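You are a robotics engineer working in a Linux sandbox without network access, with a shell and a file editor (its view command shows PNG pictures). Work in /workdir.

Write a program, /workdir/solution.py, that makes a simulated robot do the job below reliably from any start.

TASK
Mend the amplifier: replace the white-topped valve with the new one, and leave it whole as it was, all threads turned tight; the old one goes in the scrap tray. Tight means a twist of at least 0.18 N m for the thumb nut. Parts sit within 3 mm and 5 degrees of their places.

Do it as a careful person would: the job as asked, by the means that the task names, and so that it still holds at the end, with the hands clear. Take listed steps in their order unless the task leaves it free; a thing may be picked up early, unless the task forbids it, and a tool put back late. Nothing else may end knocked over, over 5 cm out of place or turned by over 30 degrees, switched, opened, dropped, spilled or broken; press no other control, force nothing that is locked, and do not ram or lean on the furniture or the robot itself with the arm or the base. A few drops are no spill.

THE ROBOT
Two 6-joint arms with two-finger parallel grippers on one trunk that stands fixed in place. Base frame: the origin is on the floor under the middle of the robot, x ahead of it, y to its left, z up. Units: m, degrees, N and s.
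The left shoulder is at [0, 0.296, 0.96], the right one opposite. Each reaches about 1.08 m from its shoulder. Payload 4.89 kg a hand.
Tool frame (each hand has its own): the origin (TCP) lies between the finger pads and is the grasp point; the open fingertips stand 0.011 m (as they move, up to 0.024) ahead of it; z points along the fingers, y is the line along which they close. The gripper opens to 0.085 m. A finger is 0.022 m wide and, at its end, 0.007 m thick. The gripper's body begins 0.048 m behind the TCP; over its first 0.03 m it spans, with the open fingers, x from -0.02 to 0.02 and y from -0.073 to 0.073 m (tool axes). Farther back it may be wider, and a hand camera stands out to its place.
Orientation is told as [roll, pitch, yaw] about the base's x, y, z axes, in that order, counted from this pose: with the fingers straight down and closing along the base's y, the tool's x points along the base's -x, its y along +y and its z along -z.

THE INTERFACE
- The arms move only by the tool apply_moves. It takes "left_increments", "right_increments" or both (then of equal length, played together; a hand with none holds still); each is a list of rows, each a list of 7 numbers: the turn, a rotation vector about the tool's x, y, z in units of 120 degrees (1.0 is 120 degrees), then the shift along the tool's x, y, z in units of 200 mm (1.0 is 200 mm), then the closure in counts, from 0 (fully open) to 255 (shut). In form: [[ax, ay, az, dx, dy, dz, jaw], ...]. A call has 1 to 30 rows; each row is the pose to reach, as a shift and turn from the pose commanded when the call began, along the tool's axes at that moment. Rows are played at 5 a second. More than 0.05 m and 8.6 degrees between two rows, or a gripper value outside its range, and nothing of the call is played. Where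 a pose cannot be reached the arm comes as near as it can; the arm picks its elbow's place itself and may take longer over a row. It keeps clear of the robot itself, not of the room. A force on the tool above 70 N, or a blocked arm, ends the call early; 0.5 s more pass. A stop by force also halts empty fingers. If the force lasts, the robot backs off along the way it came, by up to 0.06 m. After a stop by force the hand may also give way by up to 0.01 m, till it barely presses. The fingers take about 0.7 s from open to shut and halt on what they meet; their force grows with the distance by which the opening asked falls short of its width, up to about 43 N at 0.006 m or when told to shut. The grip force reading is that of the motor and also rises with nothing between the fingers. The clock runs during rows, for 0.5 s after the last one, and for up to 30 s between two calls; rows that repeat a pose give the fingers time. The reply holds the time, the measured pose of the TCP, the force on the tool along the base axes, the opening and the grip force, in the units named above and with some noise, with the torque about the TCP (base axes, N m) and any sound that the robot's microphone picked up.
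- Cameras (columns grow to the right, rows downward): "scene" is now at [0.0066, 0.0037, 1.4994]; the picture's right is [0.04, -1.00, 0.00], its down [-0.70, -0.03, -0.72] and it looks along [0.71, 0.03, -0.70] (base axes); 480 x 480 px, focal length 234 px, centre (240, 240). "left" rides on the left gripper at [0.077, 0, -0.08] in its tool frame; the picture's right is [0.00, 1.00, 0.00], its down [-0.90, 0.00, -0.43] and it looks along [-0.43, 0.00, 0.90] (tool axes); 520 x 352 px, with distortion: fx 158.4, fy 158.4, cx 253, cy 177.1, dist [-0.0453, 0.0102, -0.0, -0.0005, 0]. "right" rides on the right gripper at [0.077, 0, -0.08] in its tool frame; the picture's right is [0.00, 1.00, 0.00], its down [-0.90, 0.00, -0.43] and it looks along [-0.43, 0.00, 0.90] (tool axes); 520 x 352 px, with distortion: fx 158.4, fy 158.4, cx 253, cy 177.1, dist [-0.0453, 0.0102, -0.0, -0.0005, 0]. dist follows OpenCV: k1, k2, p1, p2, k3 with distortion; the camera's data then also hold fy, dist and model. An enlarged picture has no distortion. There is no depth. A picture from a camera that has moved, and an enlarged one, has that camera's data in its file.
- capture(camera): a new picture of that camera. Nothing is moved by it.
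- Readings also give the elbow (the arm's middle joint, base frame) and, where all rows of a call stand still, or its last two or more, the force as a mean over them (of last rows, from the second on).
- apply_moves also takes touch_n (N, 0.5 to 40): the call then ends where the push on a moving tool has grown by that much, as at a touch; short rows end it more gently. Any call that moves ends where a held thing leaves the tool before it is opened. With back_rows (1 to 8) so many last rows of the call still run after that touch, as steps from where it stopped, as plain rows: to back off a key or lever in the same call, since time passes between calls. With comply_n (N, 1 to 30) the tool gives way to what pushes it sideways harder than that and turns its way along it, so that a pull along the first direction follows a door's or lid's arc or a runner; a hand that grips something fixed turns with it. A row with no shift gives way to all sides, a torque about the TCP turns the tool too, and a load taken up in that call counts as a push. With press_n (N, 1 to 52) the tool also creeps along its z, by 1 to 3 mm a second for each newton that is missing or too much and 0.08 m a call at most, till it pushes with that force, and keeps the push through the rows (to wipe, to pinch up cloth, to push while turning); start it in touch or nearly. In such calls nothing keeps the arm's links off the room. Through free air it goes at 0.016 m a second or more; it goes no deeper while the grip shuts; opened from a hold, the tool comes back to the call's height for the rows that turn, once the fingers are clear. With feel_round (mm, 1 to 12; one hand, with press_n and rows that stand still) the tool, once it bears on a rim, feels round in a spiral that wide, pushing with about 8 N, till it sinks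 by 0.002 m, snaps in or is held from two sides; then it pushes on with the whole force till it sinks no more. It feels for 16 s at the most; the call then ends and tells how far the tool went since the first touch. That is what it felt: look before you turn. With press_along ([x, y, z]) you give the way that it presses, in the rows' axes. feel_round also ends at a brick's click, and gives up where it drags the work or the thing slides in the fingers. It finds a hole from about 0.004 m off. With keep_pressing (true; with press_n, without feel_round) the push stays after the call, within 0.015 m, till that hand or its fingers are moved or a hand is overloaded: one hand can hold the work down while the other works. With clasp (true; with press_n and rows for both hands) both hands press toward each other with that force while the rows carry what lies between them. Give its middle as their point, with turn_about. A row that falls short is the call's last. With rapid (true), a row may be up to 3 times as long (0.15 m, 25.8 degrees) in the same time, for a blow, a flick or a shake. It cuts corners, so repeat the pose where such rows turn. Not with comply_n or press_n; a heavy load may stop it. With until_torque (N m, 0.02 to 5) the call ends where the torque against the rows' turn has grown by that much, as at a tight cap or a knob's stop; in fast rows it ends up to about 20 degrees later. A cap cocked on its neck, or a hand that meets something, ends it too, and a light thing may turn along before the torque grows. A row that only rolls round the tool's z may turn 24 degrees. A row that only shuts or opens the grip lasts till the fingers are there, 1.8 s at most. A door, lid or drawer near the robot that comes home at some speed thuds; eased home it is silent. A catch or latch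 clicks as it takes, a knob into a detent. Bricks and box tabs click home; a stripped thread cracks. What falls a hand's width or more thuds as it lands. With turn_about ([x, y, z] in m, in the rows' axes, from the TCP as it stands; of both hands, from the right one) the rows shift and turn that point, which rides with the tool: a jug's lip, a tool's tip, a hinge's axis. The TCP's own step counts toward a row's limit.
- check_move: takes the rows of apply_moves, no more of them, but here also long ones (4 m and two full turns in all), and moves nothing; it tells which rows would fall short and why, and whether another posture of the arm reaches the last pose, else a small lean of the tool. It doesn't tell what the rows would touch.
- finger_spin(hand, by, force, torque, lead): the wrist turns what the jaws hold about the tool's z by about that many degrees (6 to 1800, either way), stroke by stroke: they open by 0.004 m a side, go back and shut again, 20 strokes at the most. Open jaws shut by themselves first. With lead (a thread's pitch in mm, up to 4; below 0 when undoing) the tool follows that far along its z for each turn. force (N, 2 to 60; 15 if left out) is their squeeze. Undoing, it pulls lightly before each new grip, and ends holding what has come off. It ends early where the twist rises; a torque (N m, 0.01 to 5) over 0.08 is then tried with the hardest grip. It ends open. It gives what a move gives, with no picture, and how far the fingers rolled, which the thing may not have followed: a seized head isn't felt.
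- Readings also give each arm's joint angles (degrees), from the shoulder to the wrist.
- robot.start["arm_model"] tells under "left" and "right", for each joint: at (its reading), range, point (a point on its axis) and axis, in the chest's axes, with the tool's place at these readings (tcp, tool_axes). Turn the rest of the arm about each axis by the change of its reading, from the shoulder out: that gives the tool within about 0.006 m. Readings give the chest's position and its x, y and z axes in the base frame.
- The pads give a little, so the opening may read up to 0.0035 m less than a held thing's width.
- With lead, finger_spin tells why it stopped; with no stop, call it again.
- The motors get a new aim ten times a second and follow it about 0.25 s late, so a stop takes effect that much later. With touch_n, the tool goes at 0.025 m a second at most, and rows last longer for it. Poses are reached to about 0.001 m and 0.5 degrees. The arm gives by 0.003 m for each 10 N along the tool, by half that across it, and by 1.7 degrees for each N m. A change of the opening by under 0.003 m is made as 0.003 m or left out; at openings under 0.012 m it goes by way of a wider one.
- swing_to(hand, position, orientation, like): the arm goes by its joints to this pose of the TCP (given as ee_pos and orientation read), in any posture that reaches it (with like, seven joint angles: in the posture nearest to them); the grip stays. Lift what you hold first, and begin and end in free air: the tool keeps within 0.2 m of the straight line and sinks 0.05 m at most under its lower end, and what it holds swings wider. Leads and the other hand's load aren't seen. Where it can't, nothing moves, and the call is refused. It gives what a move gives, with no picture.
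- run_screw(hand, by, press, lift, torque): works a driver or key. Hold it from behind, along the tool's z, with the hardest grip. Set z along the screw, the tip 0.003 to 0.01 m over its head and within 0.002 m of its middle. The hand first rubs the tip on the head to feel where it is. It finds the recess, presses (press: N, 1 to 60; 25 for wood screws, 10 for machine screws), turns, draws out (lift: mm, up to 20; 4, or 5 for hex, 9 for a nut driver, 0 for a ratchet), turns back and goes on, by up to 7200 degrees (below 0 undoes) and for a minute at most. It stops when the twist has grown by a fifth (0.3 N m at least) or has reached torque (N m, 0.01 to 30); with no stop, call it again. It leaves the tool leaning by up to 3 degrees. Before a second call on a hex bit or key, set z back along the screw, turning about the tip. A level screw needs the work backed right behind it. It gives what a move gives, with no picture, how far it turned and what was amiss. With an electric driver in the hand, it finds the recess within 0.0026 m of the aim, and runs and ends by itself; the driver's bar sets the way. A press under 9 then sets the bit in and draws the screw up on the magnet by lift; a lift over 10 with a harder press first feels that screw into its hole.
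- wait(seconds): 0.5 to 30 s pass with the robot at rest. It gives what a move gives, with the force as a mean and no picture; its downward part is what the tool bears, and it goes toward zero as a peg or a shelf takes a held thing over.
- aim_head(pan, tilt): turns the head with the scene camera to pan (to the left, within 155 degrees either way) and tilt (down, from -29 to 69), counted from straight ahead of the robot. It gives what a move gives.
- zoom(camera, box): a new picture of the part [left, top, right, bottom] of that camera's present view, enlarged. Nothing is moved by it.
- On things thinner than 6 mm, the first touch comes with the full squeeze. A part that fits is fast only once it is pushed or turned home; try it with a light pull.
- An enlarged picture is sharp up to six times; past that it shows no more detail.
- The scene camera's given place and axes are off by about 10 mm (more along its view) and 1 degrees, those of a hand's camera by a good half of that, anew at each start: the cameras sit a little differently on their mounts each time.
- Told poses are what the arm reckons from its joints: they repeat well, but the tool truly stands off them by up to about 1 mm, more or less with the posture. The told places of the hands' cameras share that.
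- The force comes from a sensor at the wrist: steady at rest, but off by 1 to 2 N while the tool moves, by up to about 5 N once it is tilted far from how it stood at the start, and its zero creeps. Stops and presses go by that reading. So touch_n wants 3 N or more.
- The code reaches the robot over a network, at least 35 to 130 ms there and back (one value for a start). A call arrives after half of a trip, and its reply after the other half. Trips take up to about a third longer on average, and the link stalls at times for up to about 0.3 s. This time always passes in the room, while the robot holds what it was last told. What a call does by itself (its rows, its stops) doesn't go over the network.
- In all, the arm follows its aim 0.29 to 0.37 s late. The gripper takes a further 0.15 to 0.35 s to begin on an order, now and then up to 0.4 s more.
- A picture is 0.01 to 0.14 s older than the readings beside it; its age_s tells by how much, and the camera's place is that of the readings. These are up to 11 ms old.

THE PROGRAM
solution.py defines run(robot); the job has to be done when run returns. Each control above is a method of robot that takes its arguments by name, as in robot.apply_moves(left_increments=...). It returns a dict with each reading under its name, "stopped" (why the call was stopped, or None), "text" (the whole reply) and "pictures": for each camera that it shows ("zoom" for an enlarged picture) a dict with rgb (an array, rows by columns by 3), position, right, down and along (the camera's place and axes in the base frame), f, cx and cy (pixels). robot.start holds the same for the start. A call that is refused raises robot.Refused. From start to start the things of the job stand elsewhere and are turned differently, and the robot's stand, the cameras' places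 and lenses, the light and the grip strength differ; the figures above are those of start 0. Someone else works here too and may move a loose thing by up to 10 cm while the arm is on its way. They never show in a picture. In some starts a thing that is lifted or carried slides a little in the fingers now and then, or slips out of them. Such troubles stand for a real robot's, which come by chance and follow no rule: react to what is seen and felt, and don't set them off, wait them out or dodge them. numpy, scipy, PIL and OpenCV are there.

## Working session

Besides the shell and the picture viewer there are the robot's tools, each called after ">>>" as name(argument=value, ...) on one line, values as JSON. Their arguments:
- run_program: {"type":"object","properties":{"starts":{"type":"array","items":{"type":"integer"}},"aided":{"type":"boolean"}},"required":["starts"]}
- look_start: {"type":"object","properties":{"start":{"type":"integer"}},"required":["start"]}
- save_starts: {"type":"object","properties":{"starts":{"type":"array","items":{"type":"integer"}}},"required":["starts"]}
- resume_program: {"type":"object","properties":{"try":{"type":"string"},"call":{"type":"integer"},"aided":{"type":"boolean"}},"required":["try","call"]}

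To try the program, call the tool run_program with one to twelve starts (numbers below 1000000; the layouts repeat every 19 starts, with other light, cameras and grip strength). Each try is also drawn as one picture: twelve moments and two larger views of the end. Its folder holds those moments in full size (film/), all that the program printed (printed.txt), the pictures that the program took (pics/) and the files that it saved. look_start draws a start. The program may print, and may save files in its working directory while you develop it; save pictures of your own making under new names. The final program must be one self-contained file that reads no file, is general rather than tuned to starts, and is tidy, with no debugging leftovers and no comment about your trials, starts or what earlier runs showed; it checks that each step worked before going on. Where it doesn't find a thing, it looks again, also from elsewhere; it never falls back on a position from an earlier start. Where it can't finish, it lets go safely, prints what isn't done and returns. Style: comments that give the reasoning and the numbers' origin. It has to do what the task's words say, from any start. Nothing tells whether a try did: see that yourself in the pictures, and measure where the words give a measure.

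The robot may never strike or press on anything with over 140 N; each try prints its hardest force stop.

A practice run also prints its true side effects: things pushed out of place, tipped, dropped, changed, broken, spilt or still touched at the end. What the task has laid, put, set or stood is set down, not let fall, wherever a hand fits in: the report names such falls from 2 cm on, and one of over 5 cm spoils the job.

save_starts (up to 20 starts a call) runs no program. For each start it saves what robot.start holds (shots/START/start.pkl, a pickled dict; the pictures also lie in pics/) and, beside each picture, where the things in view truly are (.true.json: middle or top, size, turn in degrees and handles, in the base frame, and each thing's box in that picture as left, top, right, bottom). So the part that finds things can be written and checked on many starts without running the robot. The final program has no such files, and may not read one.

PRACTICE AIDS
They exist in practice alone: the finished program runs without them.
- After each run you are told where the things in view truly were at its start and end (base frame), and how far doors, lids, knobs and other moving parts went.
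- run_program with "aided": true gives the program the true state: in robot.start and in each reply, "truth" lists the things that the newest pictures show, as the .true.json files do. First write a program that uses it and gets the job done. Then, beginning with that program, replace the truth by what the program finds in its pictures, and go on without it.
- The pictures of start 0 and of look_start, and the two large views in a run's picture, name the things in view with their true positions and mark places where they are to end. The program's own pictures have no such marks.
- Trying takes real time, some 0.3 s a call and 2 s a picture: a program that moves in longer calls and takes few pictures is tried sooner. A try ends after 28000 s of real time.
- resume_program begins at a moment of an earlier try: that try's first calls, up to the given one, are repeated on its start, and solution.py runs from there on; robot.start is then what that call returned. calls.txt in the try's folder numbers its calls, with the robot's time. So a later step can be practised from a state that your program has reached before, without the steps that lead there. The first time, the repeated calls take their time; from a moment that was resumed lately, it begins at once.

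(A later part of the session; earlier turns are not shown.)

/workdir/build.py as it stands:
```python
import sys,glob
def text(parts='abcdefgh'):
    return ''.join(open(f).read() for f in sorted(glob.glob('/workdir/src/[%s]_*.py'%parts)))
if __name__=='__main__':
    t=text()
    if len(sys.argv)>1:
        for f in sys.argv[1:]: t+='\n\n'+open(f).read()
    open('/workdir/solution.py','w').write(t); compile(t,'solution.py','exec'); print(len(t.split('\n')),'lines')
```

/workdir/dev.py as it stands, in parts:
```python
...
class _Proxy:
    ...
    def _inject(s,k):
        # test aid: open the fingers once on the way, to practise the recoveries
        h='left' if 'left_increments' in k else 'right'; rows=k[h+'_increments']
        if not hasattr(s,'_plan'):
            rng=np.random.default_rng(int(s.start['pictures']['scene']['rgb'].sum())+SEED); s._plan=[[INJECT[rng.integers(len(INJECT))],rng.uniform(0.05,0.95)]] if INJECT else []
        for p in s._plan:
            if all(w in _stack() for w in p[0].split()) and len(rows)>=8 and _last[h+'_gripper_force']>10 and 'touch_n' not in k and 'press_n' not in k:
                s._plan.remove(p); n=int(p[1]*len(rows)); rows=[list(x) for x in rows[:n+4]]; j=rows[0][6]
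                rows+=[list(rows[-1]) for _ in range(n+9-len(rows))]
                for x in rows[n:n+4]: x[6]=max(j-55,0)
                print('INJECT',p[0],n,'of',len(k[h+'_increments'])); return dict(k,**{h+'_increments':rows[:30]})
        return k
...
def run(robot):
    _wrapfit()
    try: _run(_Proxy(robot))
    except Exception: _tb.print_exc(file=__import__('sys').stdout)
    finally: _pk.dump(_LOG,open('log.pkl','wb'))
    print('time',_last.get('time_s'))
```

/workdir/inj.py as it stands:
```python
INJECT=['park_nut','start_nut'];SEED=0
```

>>> run_program(starts=[0,2,3,5,7,9], aided=true)

```text
start 0: the program ran to its end; ended at 4 s after 2 calls; force stops 0; side effects: none; picture: runs/017_start0/film.png
truly, at the start (base frame, m): guitar amplifier middle [0.753, -0.169, 0.926], turned -87.0 degrees; valve cage middle [0.732, -0.17, 0.948], turned -87.0 degrees; brown output valve middle [0.734, -0.213, 0.934], turned -87.0 degrees; new valve middle [0.702, 0.025, 0.904], turned -98.0 degrees; thumb nut middle [0.732, -0.17, 0.998], turned -87.0 degrees; white-topped valve middle [0.73, -0.127, 0.937], turned -87.0 degrees; scrap top [0.781, 0.16, 0.854], turned -71.0 degrees
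truly, at the end (base frame, m): guitar amplifier middle [0.753, -0.169, 0.926], turned -87.0 degrees; valve cage middle [0.732, -0.17, 0.948], turned -87.0 degrees; brown output valve middle [0.734, -0.213, 0.934], turned -87.0 degrees; new valve middle [0.702, 0.025, 0.904], turned -98.0 degrees; thumb nut middle [0.732, -0.17, 0.998], turned -87.0 degrees; white-topped valve middle [0.73, -0.127, 0.937], turned -87.0 degrees; scrap top [0.781, 0.16, 0.854], turned -71.0 degrees
Traceback (most recent call last):
  File "solution.py", line 1515, in run
    try: _run(_Proxy(robot))
         ~~~~^^^^^^^^^^^^^^^
  File "solution.py", line 1448, in run
    step()
    ~~~~^^
  File "solution.py", line 1013, in survey
    self.rest(arm)
    ~~~~~~~~~^^^^^
  File "solution.py", line 941, in rest
    self.travel(arm, hand_at(np.array(REST[arm.side]), 0))
    ~~~~~~~~~~~^^^^^^^^^^^^^^^^^^^^^^^^^^^^^^^^^^^^^^^^^^^
  File "solution.py", line 938, in travel
    arm.go(*way, *targets)
    ~~~~~~^^^^^^^^^^^^^^^^
  File "solution.py", line 738, in go
    if self.play(rows, **options):
       ~~~~~~~~~^^^^^^^^^^^^^^^^^
  File "solution.py", line 720, in play
    reply = self.rig.call("apply_moves", **{self.side + "_increments": rows}, **options)
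  File "solution.py", line 608, in call
    reply = getattr(self.robot, name)(**arguments)
  File "solution.py", line 1484, in f
    if name=='apply_moves': k=s._inject(k)
                              ~~~~~~~~~^^^
  File "solution.py", line 1472, in _inject
    for p in s._plan:
             ^^^^^^^
TypeError: 'function' object is not iterable
time 0.0

start 2: the program ran to its end; ended at 4 s after 2 calls; force stops 0; side effects: none; picture: runs/017_start2/film.png
truly, at the start (base frame, m): guitar amplifier middle [0.637, -0.14, 0.926], turned -78.0 degrees; valve cage middle [0.617, -0.145, 0.948], turned -78.0 degrees; brown output valve middle [0.626, -0.187, 0.934], turned -78.0 degrees; new valve middle [0.78, 0.091, 0.904], turned -94.0 degrees; thumb nut middle [0.617, -0.145, 0.998], turned -78.0 degrees; white-topped valve middle [0.608, -0.103, 0.937], turned -78.0 degrees; scrap top [0.677, 0.293, 0.854], turned -120.0 degrees
truly, at the end (base frame, m): guitar amplifier middle [0.637, -0.14, 0.926], turned -78.0 degrees; valve cage middle [0.617, -0.145, 0.948], turned -78.0 degrees; brown output valve middle [0.626, -0.187, 0.934], turned -78.0 degrees; new valve middle [0.78, 0.091, 0.904], turned -94.0 degrees; thumb nut middle [0.617, -0.145, 0.998], turned -78.0 degrees; white-topped valve middle [0.608, -0.103, 0.937], turned -78.0 degrees; scrap top [0.677, 0.293, 0.854], turned -120.0 degrees
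Traceback (most recent call last):
  File "solution.py", line 1515, in run
    try: _run(_Proxy(robot))
         ~~~~^^^^^^^^^^^^^^^
  File "solution.py", line 1448, in run
    step()
    ~~~~^^
  File "solution.py", line 1013, in survey
    self.rest(arm)
    ~~~~~~~~~^^^^^
  File "solution.py", line 941, in rest
    self.travel(arm, hand_at(np.array(REST[arm.side]), 0))
    ~~~~~~~~~~~^^^^^^^^^^^^^^^^^^^^^^^^^^^^^^^^^^^^^^^^^^^
  File "solution.py", line 938, in travel
    arm.go(*way, *targets)
    ~~~~~~^^^^^^^^^^^^^^^^
  File "solution.py", line 738, in go
    if self.play(rows, **options):
       ~~~~~~~~~^^^^^^^^^^^^^^^^^
  File "solution.py", line 720, in play
    reply = self.rig.call("apply_moves", **{self.side + "_increments": rows}, **options)
  File "solution.py", line 608, in call
    reply = getattr(self.robot, name)(**arguments)
  File "solution.py", line 1484, in f
    if name=='apply_moves': k=s._inject(k)
                              ~~~~~~~~~^^^
  File "solution.py", line 1472, in _inject
    for p in s._plan:
             ^^^^^^^
TypeError: 'function' object is not iterable
time 0.0

start 3: the program ran to its end; ended at 4 s after 2 calls; force stops 0; side effects: none; picture: runs/017_start3/film.png
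truly, at the start (base frame, m): guitar amplifier middle [0.678, -0.069, 0.926], turned -114.0 degrees; valve cage middle [0.659, -0.061, 0.948], turned -114.0 degrees; brown output valve middle [0.642, -0.1, 0.934], turned -114.0 degrees; new valve middle [0.667, 0.138, 0.904], turned -82.0 degrees; thumb nut middle [0.659, -0.061, 0.998], turned -114.0 degrees; white-topped valve middle [0.676, -0.021, 0.937], turned -114.0 degrees; scrap top [0.746, 0.277, 0.854], turned -78.0 degrees; valve holder middle [0.667, 0.138, 0.861], turned -82.0 degrees; scrap tray middle [0.746, 0.277, 0.865], turned -78.0 degrees
truly, at the end (base frame, m): guitar amplifier middle [0.678, -0.069, 0.926], turned -114.0 degrees; valve cage middle [0.659, -0.061, 0.948], turned -114.0 degrees; brown output valve middle [0.642, -0.1, 0.934], turned -114.0 degrees; new valve middle [0.667, 0.138, 0.904], turned -82.0 degrees; thumb nut middle [0.659, -0.061, 0.998], turned -114.0 degrees; white-topped valve middle [0.676, -0.021, 0.937], turned -114.0 degrees; scrap top [0.746, 0.277, 0.854], turned -78.0 degrees; valve holder middle [0.667, 0.138, 0.861], turned -82.0 degrees; scrap tray middle [0.746, 0.277, 0.865], turned -78.0 degrees
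Traceback (most recent call last):
  File "solution.py", line 1515, in run
    try: _run(_Proxy(robot))
         ~~~~^^^^^^^^^^^^^^^
  File "solution.py", line 1448, in run
    step()
    ~~~~^^
  File "solution.py", line 1013, in survey
    self.rest(arm)
    ~~~~~~~~~^^^^^
  File "solution.py", line 941, in rest
    self.travel(arm, hand_at(np.array(REST[arm.side]), 0))
    ~~~~~~~~~~~^^^^^^^^^^^^^^^^^^^^^^^^^^^^^^^^^^^^^^^^^^^
  File "solution.py", line 938, in travel
    arm.go(*way, *targets)
    ~~~~~~^^^^^^^^^^^^^^^^
  File "solution.py", line 738, in go
    if self.play(rows, **options):
       ~~~~~~~~~^^^^^^^^^^^^^^^^^
  File "solution.py", line 720, in play
    reply = self.rig.call("apply_moves", **{self.side + "_increments": rows}, **options)
  File "solution.py", line 608, in call
    reply = getattr(self.robot, name)(**arguments)
  File "solution.py", line 1484, in f
    if name=='apply_moves': k=s._inject(k)
                              ~~~~~~~~~^^^
  File "solution.py", line 1472, in _inject
    for p in s._plan:
             ^^^^^^^
TypeError: 'function' object is not iterable
time 0.0

start 5: the program ran to its end; ended at 4 s after 2 calls; force stops 0; side effects: none; picture: runs/017_start5/film.png
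truly, at the start (base frame, m): guitar amplifier middle [0.651, -0.058, 0.926], turned -77.0 degrees; valve cage middle [0.63, -0.063, 0.948], turned -77.0 degrees; brown output valve middle [0.64, -0.105, 0.934], turned -77.0 degrees; new valve middle [0.601, 0.135, 0.904], turned -114.0 degrees; thumb nut middle [0.63, -0.063, 0.998], turned -77.0 degrees; white-topped valve middle [0.62, -0.021, 0.937], turned -77.0 degrees; scrap top [0.623, 0.297, 0.854], turned -71.0 degrees; valve holder middle [0.601, 0.135, 0.861], turned -114.0 degrees; scrap tray middle [0.623, 0.297, 0.865], turned -71.0 degrees
truly, at the end (base frame, m): guitar amplifier middle [0.651, -0.058, 0.926], turned -77.0 degrees; valve cage middle [0.63, -0.063, 0.948], turned -77.0 degrees; brown output valve middle [0.64, -0.105, 0.934], turned -77.0 degrees; new valve middle [0.601, 0.135, 0.904], turned -114.0 degrees; thumb nut middle [0.63, -0.063, 0.998], turned -77.0 degrees; white-topped valve middle [0.62, -0.021, 0.937], turned -77.0 degrees; scrap top [0.623, 0.297, 0.854], turned -71.0 degrees; valve holder middle [0.601, 0.135, 0.861], turned -114.0 degrees; scrap tray middle [0.623, 0.297, 0.865], turned -71.0 degrees
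Traceback (most recent call last):
  File "solution.py", line 1515, in run
    try: _run(_Proxy(robot))
         ~~~~^^^^^^^^^^^^^^^
  File "solution.py", line 1448, in run
    step()
    ~~~~^^
  File "solution.py", line 1013, in survey
    self.rest(arm)
    ~~~~~~~~~^^^^^
  File "solution.py", line 941, in rest
    self.travel(arm, hand_at(np.array(REST[arm.side]), 0))
    ~~~~~~~~~~~^^^^^^^^^^^^^^^^^^^^^^^^^^^^^^^^^^^^^^^^^^^
  File "solution.py", line 938, in travel
    arm.go(*way, *targets)
    ~~~~~~^^^^^^^^^^^^^^^^
  File "solution.py", line 738, in go
    if self.play(rows, **options):
       ~~~~~~~~~^^^^^^^^^^^^^^^^^
  File "solution.py", line 720, in play
    reply = self.rig.call("apply_moves", **{self.side + "_increments": rows}, **options)
  File "solution.py", line 608, in call
    reply = getattr(self.robot, name)(**arguments)
  File "solution.py", line 1484, in f
    if name=='apply_moves': k=s._inject(k)
                              ~~~~~~~~~^^^
  File "solution.py", line 1472, in _inject
    for p in s._plan:
             ^^^^^^^
TypeError: 'function' object is not iterable
time 0.0

start 7: the program ran to its end; ended at 4 s after 2 calls; force stops 0; side effects: none; picture: runs/017_start7/film.png
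truly, at the start (base frame, m): guitar amplifier middle [0.731, -0.193, 0.926], turned -120.0 degrees; valve cage middle [0.713, -0.182, 0.948], turned -120.0 degrees; brown output valve middle [0.692, -0.22, 0.934], turned -120.0 degrees; new valve middle [0.801, 0.091, 0.904], turned -100.0 degrees; thumb nut middle [0.713, -0.182, 0.998], turned -120.0 degrees; white-topped valve middle [0.735, -0.145, 0.937], turned -120.0 degrees; scrap top [0.762, 0.239, 0.854], turned -63.0 degrees
truly, at the end (base frame, m): guitar amplifier middle [0.731, -0.193, 0.926], turned -120.0 degrees; valve cage middle [0.713, -0.182, 0.948], turned -120.0 degrees; brown output valve middle [0.692, -0.22, 0.934], turned -120.0 degrees; new valve middle [0.801, 0.091, 0.904], turned -100.0 degrees; thumb nut middle [0.713, -0.182, 0.998], turned -120.0 degrees; white-topped valve middle [0.735, -0.145, 0.937], turned -120.0 degrees; scrap top [0.762, 0.239, 0.854], turned -63.0 degrees
Traceback (most recent call last):
  File "solution.py", line 1515, in run
    try: _run(_Proxy(robot))
         ~~~~^^^^^^^^^^^^^^^
  File "solution.py", line 1448, in run
    step()
    ~~~~^^
  File "solution.py", line 1013, in survey
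    self.rest(arm)
    ~~~~~~~~~^^^^^
  File "solution.py", line 941, in rest
    self.travel(arm, hand_at(np.array(REST[arm.side]), 0))
    ~~~~~~~~~~~^^^^^^^^^^^^^^^^^^^^^^^^^^^^^^^^^^^^^^^^^^^
  File "solution.py", line 938, in travel
    arm.go(*way, *targets)
    ~~~~~~^^^^^^^^^^^^^^^^
  File "solution.py", line 738, in go
    if self.play(rows, **options):
       ~~~~~~~~~^^^^^^^^^^^^^^^^^
  File "solution.py", line 720, in play
    reply = self.rig.call("apply_moves", **{self.side + "_increments": rows}, **options)
  File "solution.py", line 608, in call
    reply = getattr(self.robot, name)(**arguments)
  File "solution.py", line 1484, in f
    if name=='apply_moves': k=s._inject(k)
                              ~~~~~~~~~^^^
  File "solution.py", line 1472, in _inject
    for p in s._plan:
             ^^^^^^^
TypeError: 'function' object is not iterable
time 0.0

start 9: the program ran to its end; ended at 4 s after 2 calls; force stops 0; side effects: none; picture: runs/017_start9/film.png
truly, at the start (base frame, m): guitar amplifier middle [0.696, -0.061, 0.926], turned -73.0 degrees; valve cage middle [0.676, -0.067, 0.948], turned -73.0 degrees; brown output valve middle [0.689, -0.108, 0.934], turned -73.0 degrees; new valve middle [0.632, 0.154, 0.904], turned -106.0 degrees; thumb nut middle [0.676, -0.067, 0.998], turned -73.0 degrees; white-topped valve middle [0.664, -0.026, 0.937], turned -73.0 degrees; scrap top [0.728, 0.298, 0.854], turned -109.0 degrees; valve holder middle [0.632, 0.154, 0.861], turned -106.0 degrees; scrap tray middle [0.728, 0.298, 0.865], turned -109.0 degrees
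truly, at the end (base frame, m): guitar amplifier middle [0.696, -0.061, 0.926], turned -73.0 degrees; valve cage middle [0.676, -0.067, 0.948], turned -73.0 degrees; brown output valve middle [0.689, -0.108, 0.934], turned -73.0 degrees; new valve middle [0.632, 0.154, 0.904], turned -106.0 degrees; thumb nut middle [0.676, -0.067, 0.998], turned -73.0 degrees; white-topped valve middle [0.664, -0.026, 0.937], turned -73.0 degrees; scrap top [0.728, 0.298, 0.854], turned -109.0 degrees; valve holder middle [0.632, 0.154, 0.861], turned -106.0 degrees; scrap tray middle [0.728, 0.298, 0.865], turned -109.0 degrees
Traceback (most recent call last):
  File "solution.py", line 1515, in run
    try: _run(_Proxy(robot))
         ~~~~^^^^^^^^^^^^^^^
  File "solution.py", line 1448, in run
    step()
    ~~~~^^
  File "solution.py", line 1013, in survey
    self.rest(arm)
    ~~~~~~~~~^^^^^
  File "solution.py", line 941, in rest
    self.travel(arm, hand_at(np.array(REST[arm.side]), 0))
    ~~~~~~~~~~~^^^^^^^^^^^^^^^^^^^^^^^^^^^^^^^^^^^^^^^^^^^
  File "solution.py", line 938, in travel
    arm.go(*way, *targets)
    ~~~~~~^^^^^^^^^^^^^^^^
  File "solution.py", line 738, in go
    if self.play(rows, **options):
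       ~~~~~~~~~^^^^^^^^^^^^^^^^^
  File "solution.py", line 720, in play
    reply = self.rig.call("apply_moves", **{self.side + "_increments": rows}, **options)
  File "solution.py", line 608, in call
    reply = getattr(self.robot, name)(**arguments)
  File "solution.py", line 1484, in f
    if name=='apply_moves': k=s._inject(k)
                              ~~~~~~~~~^^^
  File "solution.py", line 1472, in _inject
    for p in s._plan:
             ^^^^^^^
TypeError: 'function' object is not iterable
time 0.0
```

```bash
cd /workdir && sed -i "s/if not hasattr(s,'_plan'):/if '_plan' not in vars(s):/; s/except Exception: _tb.print_exc(file=__import__('sys').stdout)/except Exception as e: print('CRASH',repr(e),[f'{f.name}:{f.lineno}' for f in _tb.extract_tb(e.__traceback__)][-5:])/" dev.py && python3 build.py inj.py dev.py
```

```text
1519 lines
```

>>> run_program(starts=[2,3,9], aided=true)

```text
start 2: the program ran to its end; ended at 191 s after 108 calls; force stops 0; side effects: none; picture: runs/018_start2/film.png
truly, at the start (base frame, m): guitar amplifier middle [0.637, -0.14, 0.926], turned -78.0 degrees; valve cage middle [0.617, -0.145, 0.948], turned -78.0 degrees; brown output valve middle [0.626, -0.187, 0.934], turned -78.0 degrees; new valve middle [0.78, 0.091, 0.904], turned -94.0 degrees; thumb nut middle [0.617, -0.145, 0.998], turned -78.0 degrees; white-topped valve middle [0.608, -0.103, 0.937], turned -78.0 degrees; scrap top [0.677, 0.293, 0.854], turned -120.0 degrees
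truly, at the end (base frame, m): guitar amplifier middle [0.637, -0.14, 0.926], turned -78.0 degrees; valve cage middle [0.617, -0.145, 0.948], turned -78.0 degrees; brown output valve middle [0.626, -0.187, 0.934], turned -78.0 degrees; new valve middle [0.78, 0.091, 0.904], turned -94.0 degrees; thumb nut middle [0.745, -0.363, 0.857], turned 148.0 degrees; white-topped valve middle [0.608, -0.103, 0.937], turned -78.0 degrees; scrap top [0.677, 0.293, 0.854], turned -120.0 degrees; tuner power key middle [0.886, -0.215, 0.875], slid to -0.0 (shut 0.0, open 0.002); guitar pick middle [0.859, -0.275, 0.857], turned -70.0 degrees; guitar tuner middle [0.9, -0.18, 0.865], turned -90.0 degrees; valve holder middle [0.78, 0.091, 0.861], turned -94.0 degrees; wire offcut middle [0.894, 0.02, 0.867], turned -90.0 degrees; wire offcut middle [0.905, 0.02, 0.867], turned -80.0 degrees; offcut dish middle [0.905, 0.02, 0.871], turned -90.0 degrees; wire offcut middle [0.916, 0.02, 0.867], turned -70.0 degrees; low e string tuning key middle [0.969, 0.039, 0.872], turned to 0.0 degrees (shut -3600.0, open 1080.0)
truly, parts that move: tuner power key slides from 0 (shut) to 2 (open) mm: -0 at the start, -0 to -0 on the way, -0 at the end; a string tuning key turns from -3600 (shut) to 1080 (open) degrees: 0 at the start, 0 to 0 on the way, 0 at the end; low e string tuning key turns from -3600 (shut) to 1080 (open) degrees: 0 at the start, 0 to 0 on the way, 0 at the end
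Stopped, because the amplifier could not be gripped. Not done: take off the cage; put the white-topped valve in the tray; fit the new valve; put the cage back; put the nut back and tighten it.
time 190.6

start 3: the program ran to its end; ended at 44 s after 25 calls; force stops 0; side effects: none; picture: runs/018_start3/film.png
truly, at the start (base frame, m): guitar amplifier middle [0.678, -0.069, 0.926], turned -114.0 degrees; valve cage middle [0.659, -0.061, 0.948], turned -114.0 degrees; brown output valve middle [0.642, -0.1, 0.934], turned -114.0 degrees; new valve middle [0.667, 0.138, 0.904], turned -82.0 degrees; thumb nut middle [0.659, -0.061, 0.998], turned -114.0 degrees; white-topped valve middle [0.676, -0.021, 0.937], turned -114.0 degrees; scrap top [0.746, 0.277, 0.854], turned -78.0 degrees; valve holder middle [0.667, 0.138, 0.861], turned -82.0 degrees; scrap tray middle [0.746, 0.277, 0.865], turned -78.0 degrees
truly, at the end (base frame, m): guitar amplifier middle [0.678, -0.069, 0.926], turned -114.0 degrees; valve cage middle [0.659, -0.061, 0.948], turned -114.0 degrees; brown output valve middle [0.642, -0.1, 0.934], turned -114.0 degrees; new valve middle [0.667, 0.138, 0.904], turned -82.0 degrees; thumb nut middle [0.659, -0.061, 0.998], turned -114.0 degrees; white-topped valve middle [0.676, -0.021, 0.937], turned -114.0 degrees; scrap top [0.746, 0.277, 0.854], turned -78.0 degrees; valve holder middle [0.667, 0.138, 0.861], turned -82.0 degrees; wire offcut middle [0.894, 0.02, 0.867], turned -90.0 degrees; offcut dish middle [0.905, 0.02, 0.871], turned -90.0 degrees; guitar tuner middle [0.9, -0.18, 0.865], turned -90.0 degrees; tuner power key middle [0.886, -0.215, 0.875], slid to -0.0 (shut 0.0, open 0.002); guitar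 pick middle [0.859, -0.275, 0.857], turned -70.0 degrees; a string tuning key middle [0.969, 0.079, 0.872], turned to 0.0 degrees (shut -3600.0, open 1080.0); guitar pick middle [0.89, -0.306, 0.857], turned -30.0 degrees; scrap tray middle [0.746, 0.277, 0.865], turned -78.0 degrees
truly, parts that move: tuner power key slides from 0 (shut) to 2 (open) mm: -0 at the start, -0 to -0 on the way, -0 at the end; low e string tuning key turns from -3600 (shut) to 1080 (open) degrees: 0 at the start, 0 to 0 on the way, 0 at the end; a string tuning key turns from -3600 (shut) to 1080 (open) degrees: 0 at the start, 0 to 0 on the way, 0 at the end; d string tuning key turns from -3600 (shut) to 1080 (open) degrees: 0 at the start, 0 to 0 on the way, 0 at the end
Stopped, because the cage's top is not where it was seen. Not done: take off the thumb nut; take off the cage; put the white-topped valve in the tray; fit the new valve; put the cage back; put the nut back and tighten it.
time 44.2

start 9: the program ran to its end; ended at 289 s after 160 calls; force stops 0; side effects: none; picture: runs/018_start9/film.png
truly, at the start (base frame, m): guitar amplifier middle [0.696, -0.061, 0.926], turned -73.0 degrees; valve cage middle [0.676, -0.067, 0.948], turned -73.0 degrees; brown output valve middle [0.689, -0.108, 0.934], turned -73.0 degrees; new valve middle [0.632, 0.154, 0.904], turned -106.0 degrees; thumb nut middle [0.676, -0.067, 0.998], turned -73.0 degrees; white-topped valve middle [0.664, -0.026, 0.937], turned -73.0 degrees; scrap top [0.728, 0.298, 0.854], turned -109.0 degrees; valve holder middle [0.632, 0.154, 0.861], turned -106.0 degrees; scrap tray middle [0.728, 0.298, 0.865], turned -109.0 degrees
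truly, at the end (base frame, m): guitar amplifier middle [0.696, -0.061, 0.926], turned -73.0 degrees; valve cage middle [0.639, -0.249, 0.893], turned -28.0 degrees; brown output valve middle [0.689, -0.108, 0.934], turned -73.0 degrees; new valve middle [0.663, -0.026, 0.937], turned -73.0 degrees; thumb nut middle [0.627, -0.376, 0.857], turned 176.0 degrees; white-topped valve middle [0.725, 0.3, 0.87], turned 70.0 degrees; scrap top [0.728, 0.298, 0.854], turned -109.0 degrees; guitar pick middle [0.859, -0.175, 0.857], turned -70.0 degrees; guitar pick middle [0.889, -0.206, 0.857], turned -30.0 degrees; guitar tuner middle [0.9, -0.08, 0.865], turned -90.0 degrees; valve holder middle [0.632, 0.154, 0.861], turned -106.0 degrees; electric guitar middle [1.026, -0.229, 0.883], turned -90.0 degrees
truly, parts that move: tuner power key slides from 0 (shut) to 2 (open) mm: -0 at the start, -0 to -0 on the way, -0 at the end; d string tuning key turns from -3600 (shut) to 1080 (open) degrees: 0 at the start, 0 to 0 on the way, 0 at the end; a string tuning key turns from -3600 (shut) to 1080 (open) degrees: 0 at the start, 0 to 0 on the way, 0 at the end
Stopped, because the cage could not be gripped. Not done: put the cage back; put the nut back and tighten it.
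time 289.4
```

```bash
cd /workdir && echo 2; python3 show.py 018_start2 all | cut -c1-180 | grep -A9 -m1 "park_nut/carry"; python3 show.py 018_start2 all | cut -c1-180 | tail -6; echo 3; python3 show.py 018_start3 all | cut -c1-180 | tail -22 | grep -v travel; echo 9; python3 show.py 018_start9 all | cut -c1-180 | tail -6
```

```text
2
78 135.5 park_nut/carry r n29 [745.8 -362.0 888.7] [0.0 0.1 12.5] F[0.5 0.1 -0.8] Tz-0.02 g25.7/27   
79 138.2 park_nut/set_down r n13 [745.9 -362.2 873.8] [0.0 0.2 12.5] F[0.4 0.3 0.8] Tz-0.02 g25.7/26 {'touch_n': 3.5} STOP 
80 139.5 park_nut/set_down r n1 [745.9 -362.2 873.8] [0.0 0.2 12.5] F[0.4 -0.2 -0.2] Tz-0.01 g42.2/0   
81 141.1 park_nut/set_down r n4 [745.7 -362.1 933.4] [0.0 0.1 12.5] F[0.3 0.1 -0.7] Tz-0.03 g42.9/0   
82 142.6 pick r n1 [745.8 -362.1 933.5] [0.0 0.1 12.5] F[0.4 0.2 -0.9] Tz-0.03 g79.5/0   
83 146.8 pick/approach/travel r n17 [616.9 -145.0 1053.7] [0.3 0.4 102.3] F[0.3 -0.7 0.2] Tz-0.01 g79.5/0   
85 146.8 take_off_cage/pick/watch/see LOC r r0.015 s=0.78 d[-0.3 0.1 0.1] -0.0 tilt0.0 guitar a err[-0.5 -0.5 1.0] 0.3 tt0
86 147.9 pick r n1 [615.8 -144.9 1043.6] [-0.2 -0.2 102.3] F[0.7 -0.1 0.1] Tz-0.01 g79.5/0   
87 151.1 pick r n12 [616.1 -145.0 984.5] [-0.3 -0.2 102.3] F[0.2 -0.3 0.4] Tz0.0 g79.5/0 {'touch_n': 5}  
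89 151.1 take_off_cage/pick/see LOC r r0.008 s=0.32 d[0.3 0.2 0.1] -0.0 tilt0.0 guitar a err[-0.2 -0.3 1.0] 0.3 tt0
123 184.1 pick/approach r n1 [616.0 -144.5 1053.6] [-0.4 0.0 102.2] F[0.5 0.1 -0.8] Tz-0.03 g79.5/0   
125 184.1 take_off_cage/pick/watch/see LOC r r0.015 s=0.78 d[-0.0 0.1 -0.1] 0.0 tilt0.0 guitar a err[-0.3 -0.4 0.8] 0.2 tt0
126 185.3 pick r n1 [616.3 -145.1 1044.2] [0.2 0.4 102.2] F[0.0 0.2 0.2] Tz-0.02 g79.5/0   
127 188.6 pick r n13 [616.1 -144.8 983.8] [0.1 -0.1 102.3] F[0.3 -0.2 -0.1] Tz0.0 g79.5/0 {'touch_n': 5}  
129 188.6 take_off_cage/pick/see LOC r r0.008 s=0.32 d[0.1 0.3 0.4] 0.0 tilt0.0 guitar a err[-0.2 -0.1 1.2] 0.3 tt0
130 190.6 pick r n5 [616.1 -144.7 1053.7] [0.1 -0.1 102.2] F[-0.2 0.1 -0.8] Tz-0.04 g79.5/0   
3
3 0.0 survey LOC s r0.03 s=0.67 d[1.5 -0.2 -1.9] 0.2 tilt0.0 guitar a err[-7.6 21.5 -2.1] 0.8 tt0
9 11.7 survey/calibrate LOC r r0.05 s=0.33 d[10.8 -19.8 1.6] -0.8 tilt0.0 guitar a err[3.1 1.7 -0.5] -0.0 tt0
12 14.4 survey/calibrate LOC r r0.05 s=0.56 d[10.9 -30.8 2.2] -0.2 tilt0.0 guitar a err[3.2 -9.3 0.1] 0.6 tt0
15 19.6 survey/calibrate LOC r r0.018 s=0.57 d[0.2 15.2 1.7] -2.8 tilt0.0 guitar a err[3.5 5.9 1.8] -2.2 tt0
18 23.8 survey/calibrate LOC r r0.018 s=0.41 d[10.0 -14.1 0.5] -3.2 tilt0.0 guitar a err[13.5 -8.2 2.3] -5.4 tt0
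21 23.8 survey/spot LOC s r0.55 s=0.92 d[82.9 334.0 -0.3] 34.7 tilt0.0 scrap err[-2.2 -4.7 2.1] -1.2 tt0
23 23.8 survey/spot LOC s r0.015 s=0.91 d[2.0 -0.5 0.2] 36.4 tilt0.0 scrap err[-0.1 -5.2 2.3] 0.5 tt0
25 23.8 survey/spot LOC s r0.55 s=0.43 d[6.3 198.8 -0.1] 35.1 tilt0.0 new valv err[0.2 -0.9 -5.7] 3.3 tt0
27 23.8 survey/spot LOC s r0.015 s=0.62 d[1.0 -0.6 -0.2] 32.8 tilt0.0 new valv err[1.2 -1.5 -5.9] 0.9 tt0
28 36.0 choose_spots r n1 [555.2 -1.5 1071.4] [-0.2 -35.2 -26.2] F[-0.4 -0.9 -0.2] Tz0.06 g41.5/0   
33 39.8 take_off_nut LOC r r0.008 s=0.63 d[-2.3 1.2 6.1] 0.0 tilt0.0 thumb nu err[-0.3 0.5 8.5] 0.1 tt0
34 41.7 stand_round_nut r n5 [658.4 -60.5 1030.2] [0.2 0.3 -23.9] F[0.2 -0.1 0.1] Tz-0.02 g41.5/0 {'touch_n': 5}  
35 44.2 stand_round_nut r n9 [658.6 -60.2 1014.6] [0.2 0.2 -23.9] F[0.0 -0.6 0.0] Tz-0.01 g41.5/0 {'touch_n': 3.5}  
9
191 282.9 seat_cage/pick/approach r n1 [637.8 -248.9 999.1] [-0.3 -0.2 -27.9] F[0.5 -0.2 0.2] Tz0.0 g80.3/0   
193 282.9 put_cage_back/seat_cage/pick/watch/see LOC r r0.015 s=0.82 d[-0.0 0.1 0.2] -0.0 tilt0.0 valve ca err[-1.0 -0.2 1.5] 0.2 tt0
194 284.2 seat_cage/pick r n1 [638.0 -250.0 989.7] [0.2 0.1 -27.9] F[0.4 0.5 0.7] Tz0.01 g80.3/0   
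195 287.5 seat_cage/pick r n13 [638.3 -249.2 929.3] [-0.2 0.0 -27.5] F[0.5 0.1 0.7] Tz0.0 g80.3/0 {'touch_n': 5}  
197 287.5 put_cage_back/seat_cage/pick/see LOC r r0.008 s=0.39 d[0.1 0.2 0.1] 0.0 tilt0.0 valve ca err[-0.9 -0.1 1.6] 0.3 tt0
198 289.4 seat_cage/pick r n5 [638.2 -249.0 999.1] [-0.2 0.0 -27.5] F[0.2 0.1 0.3] Tz-0.01 g80.3/0   
```

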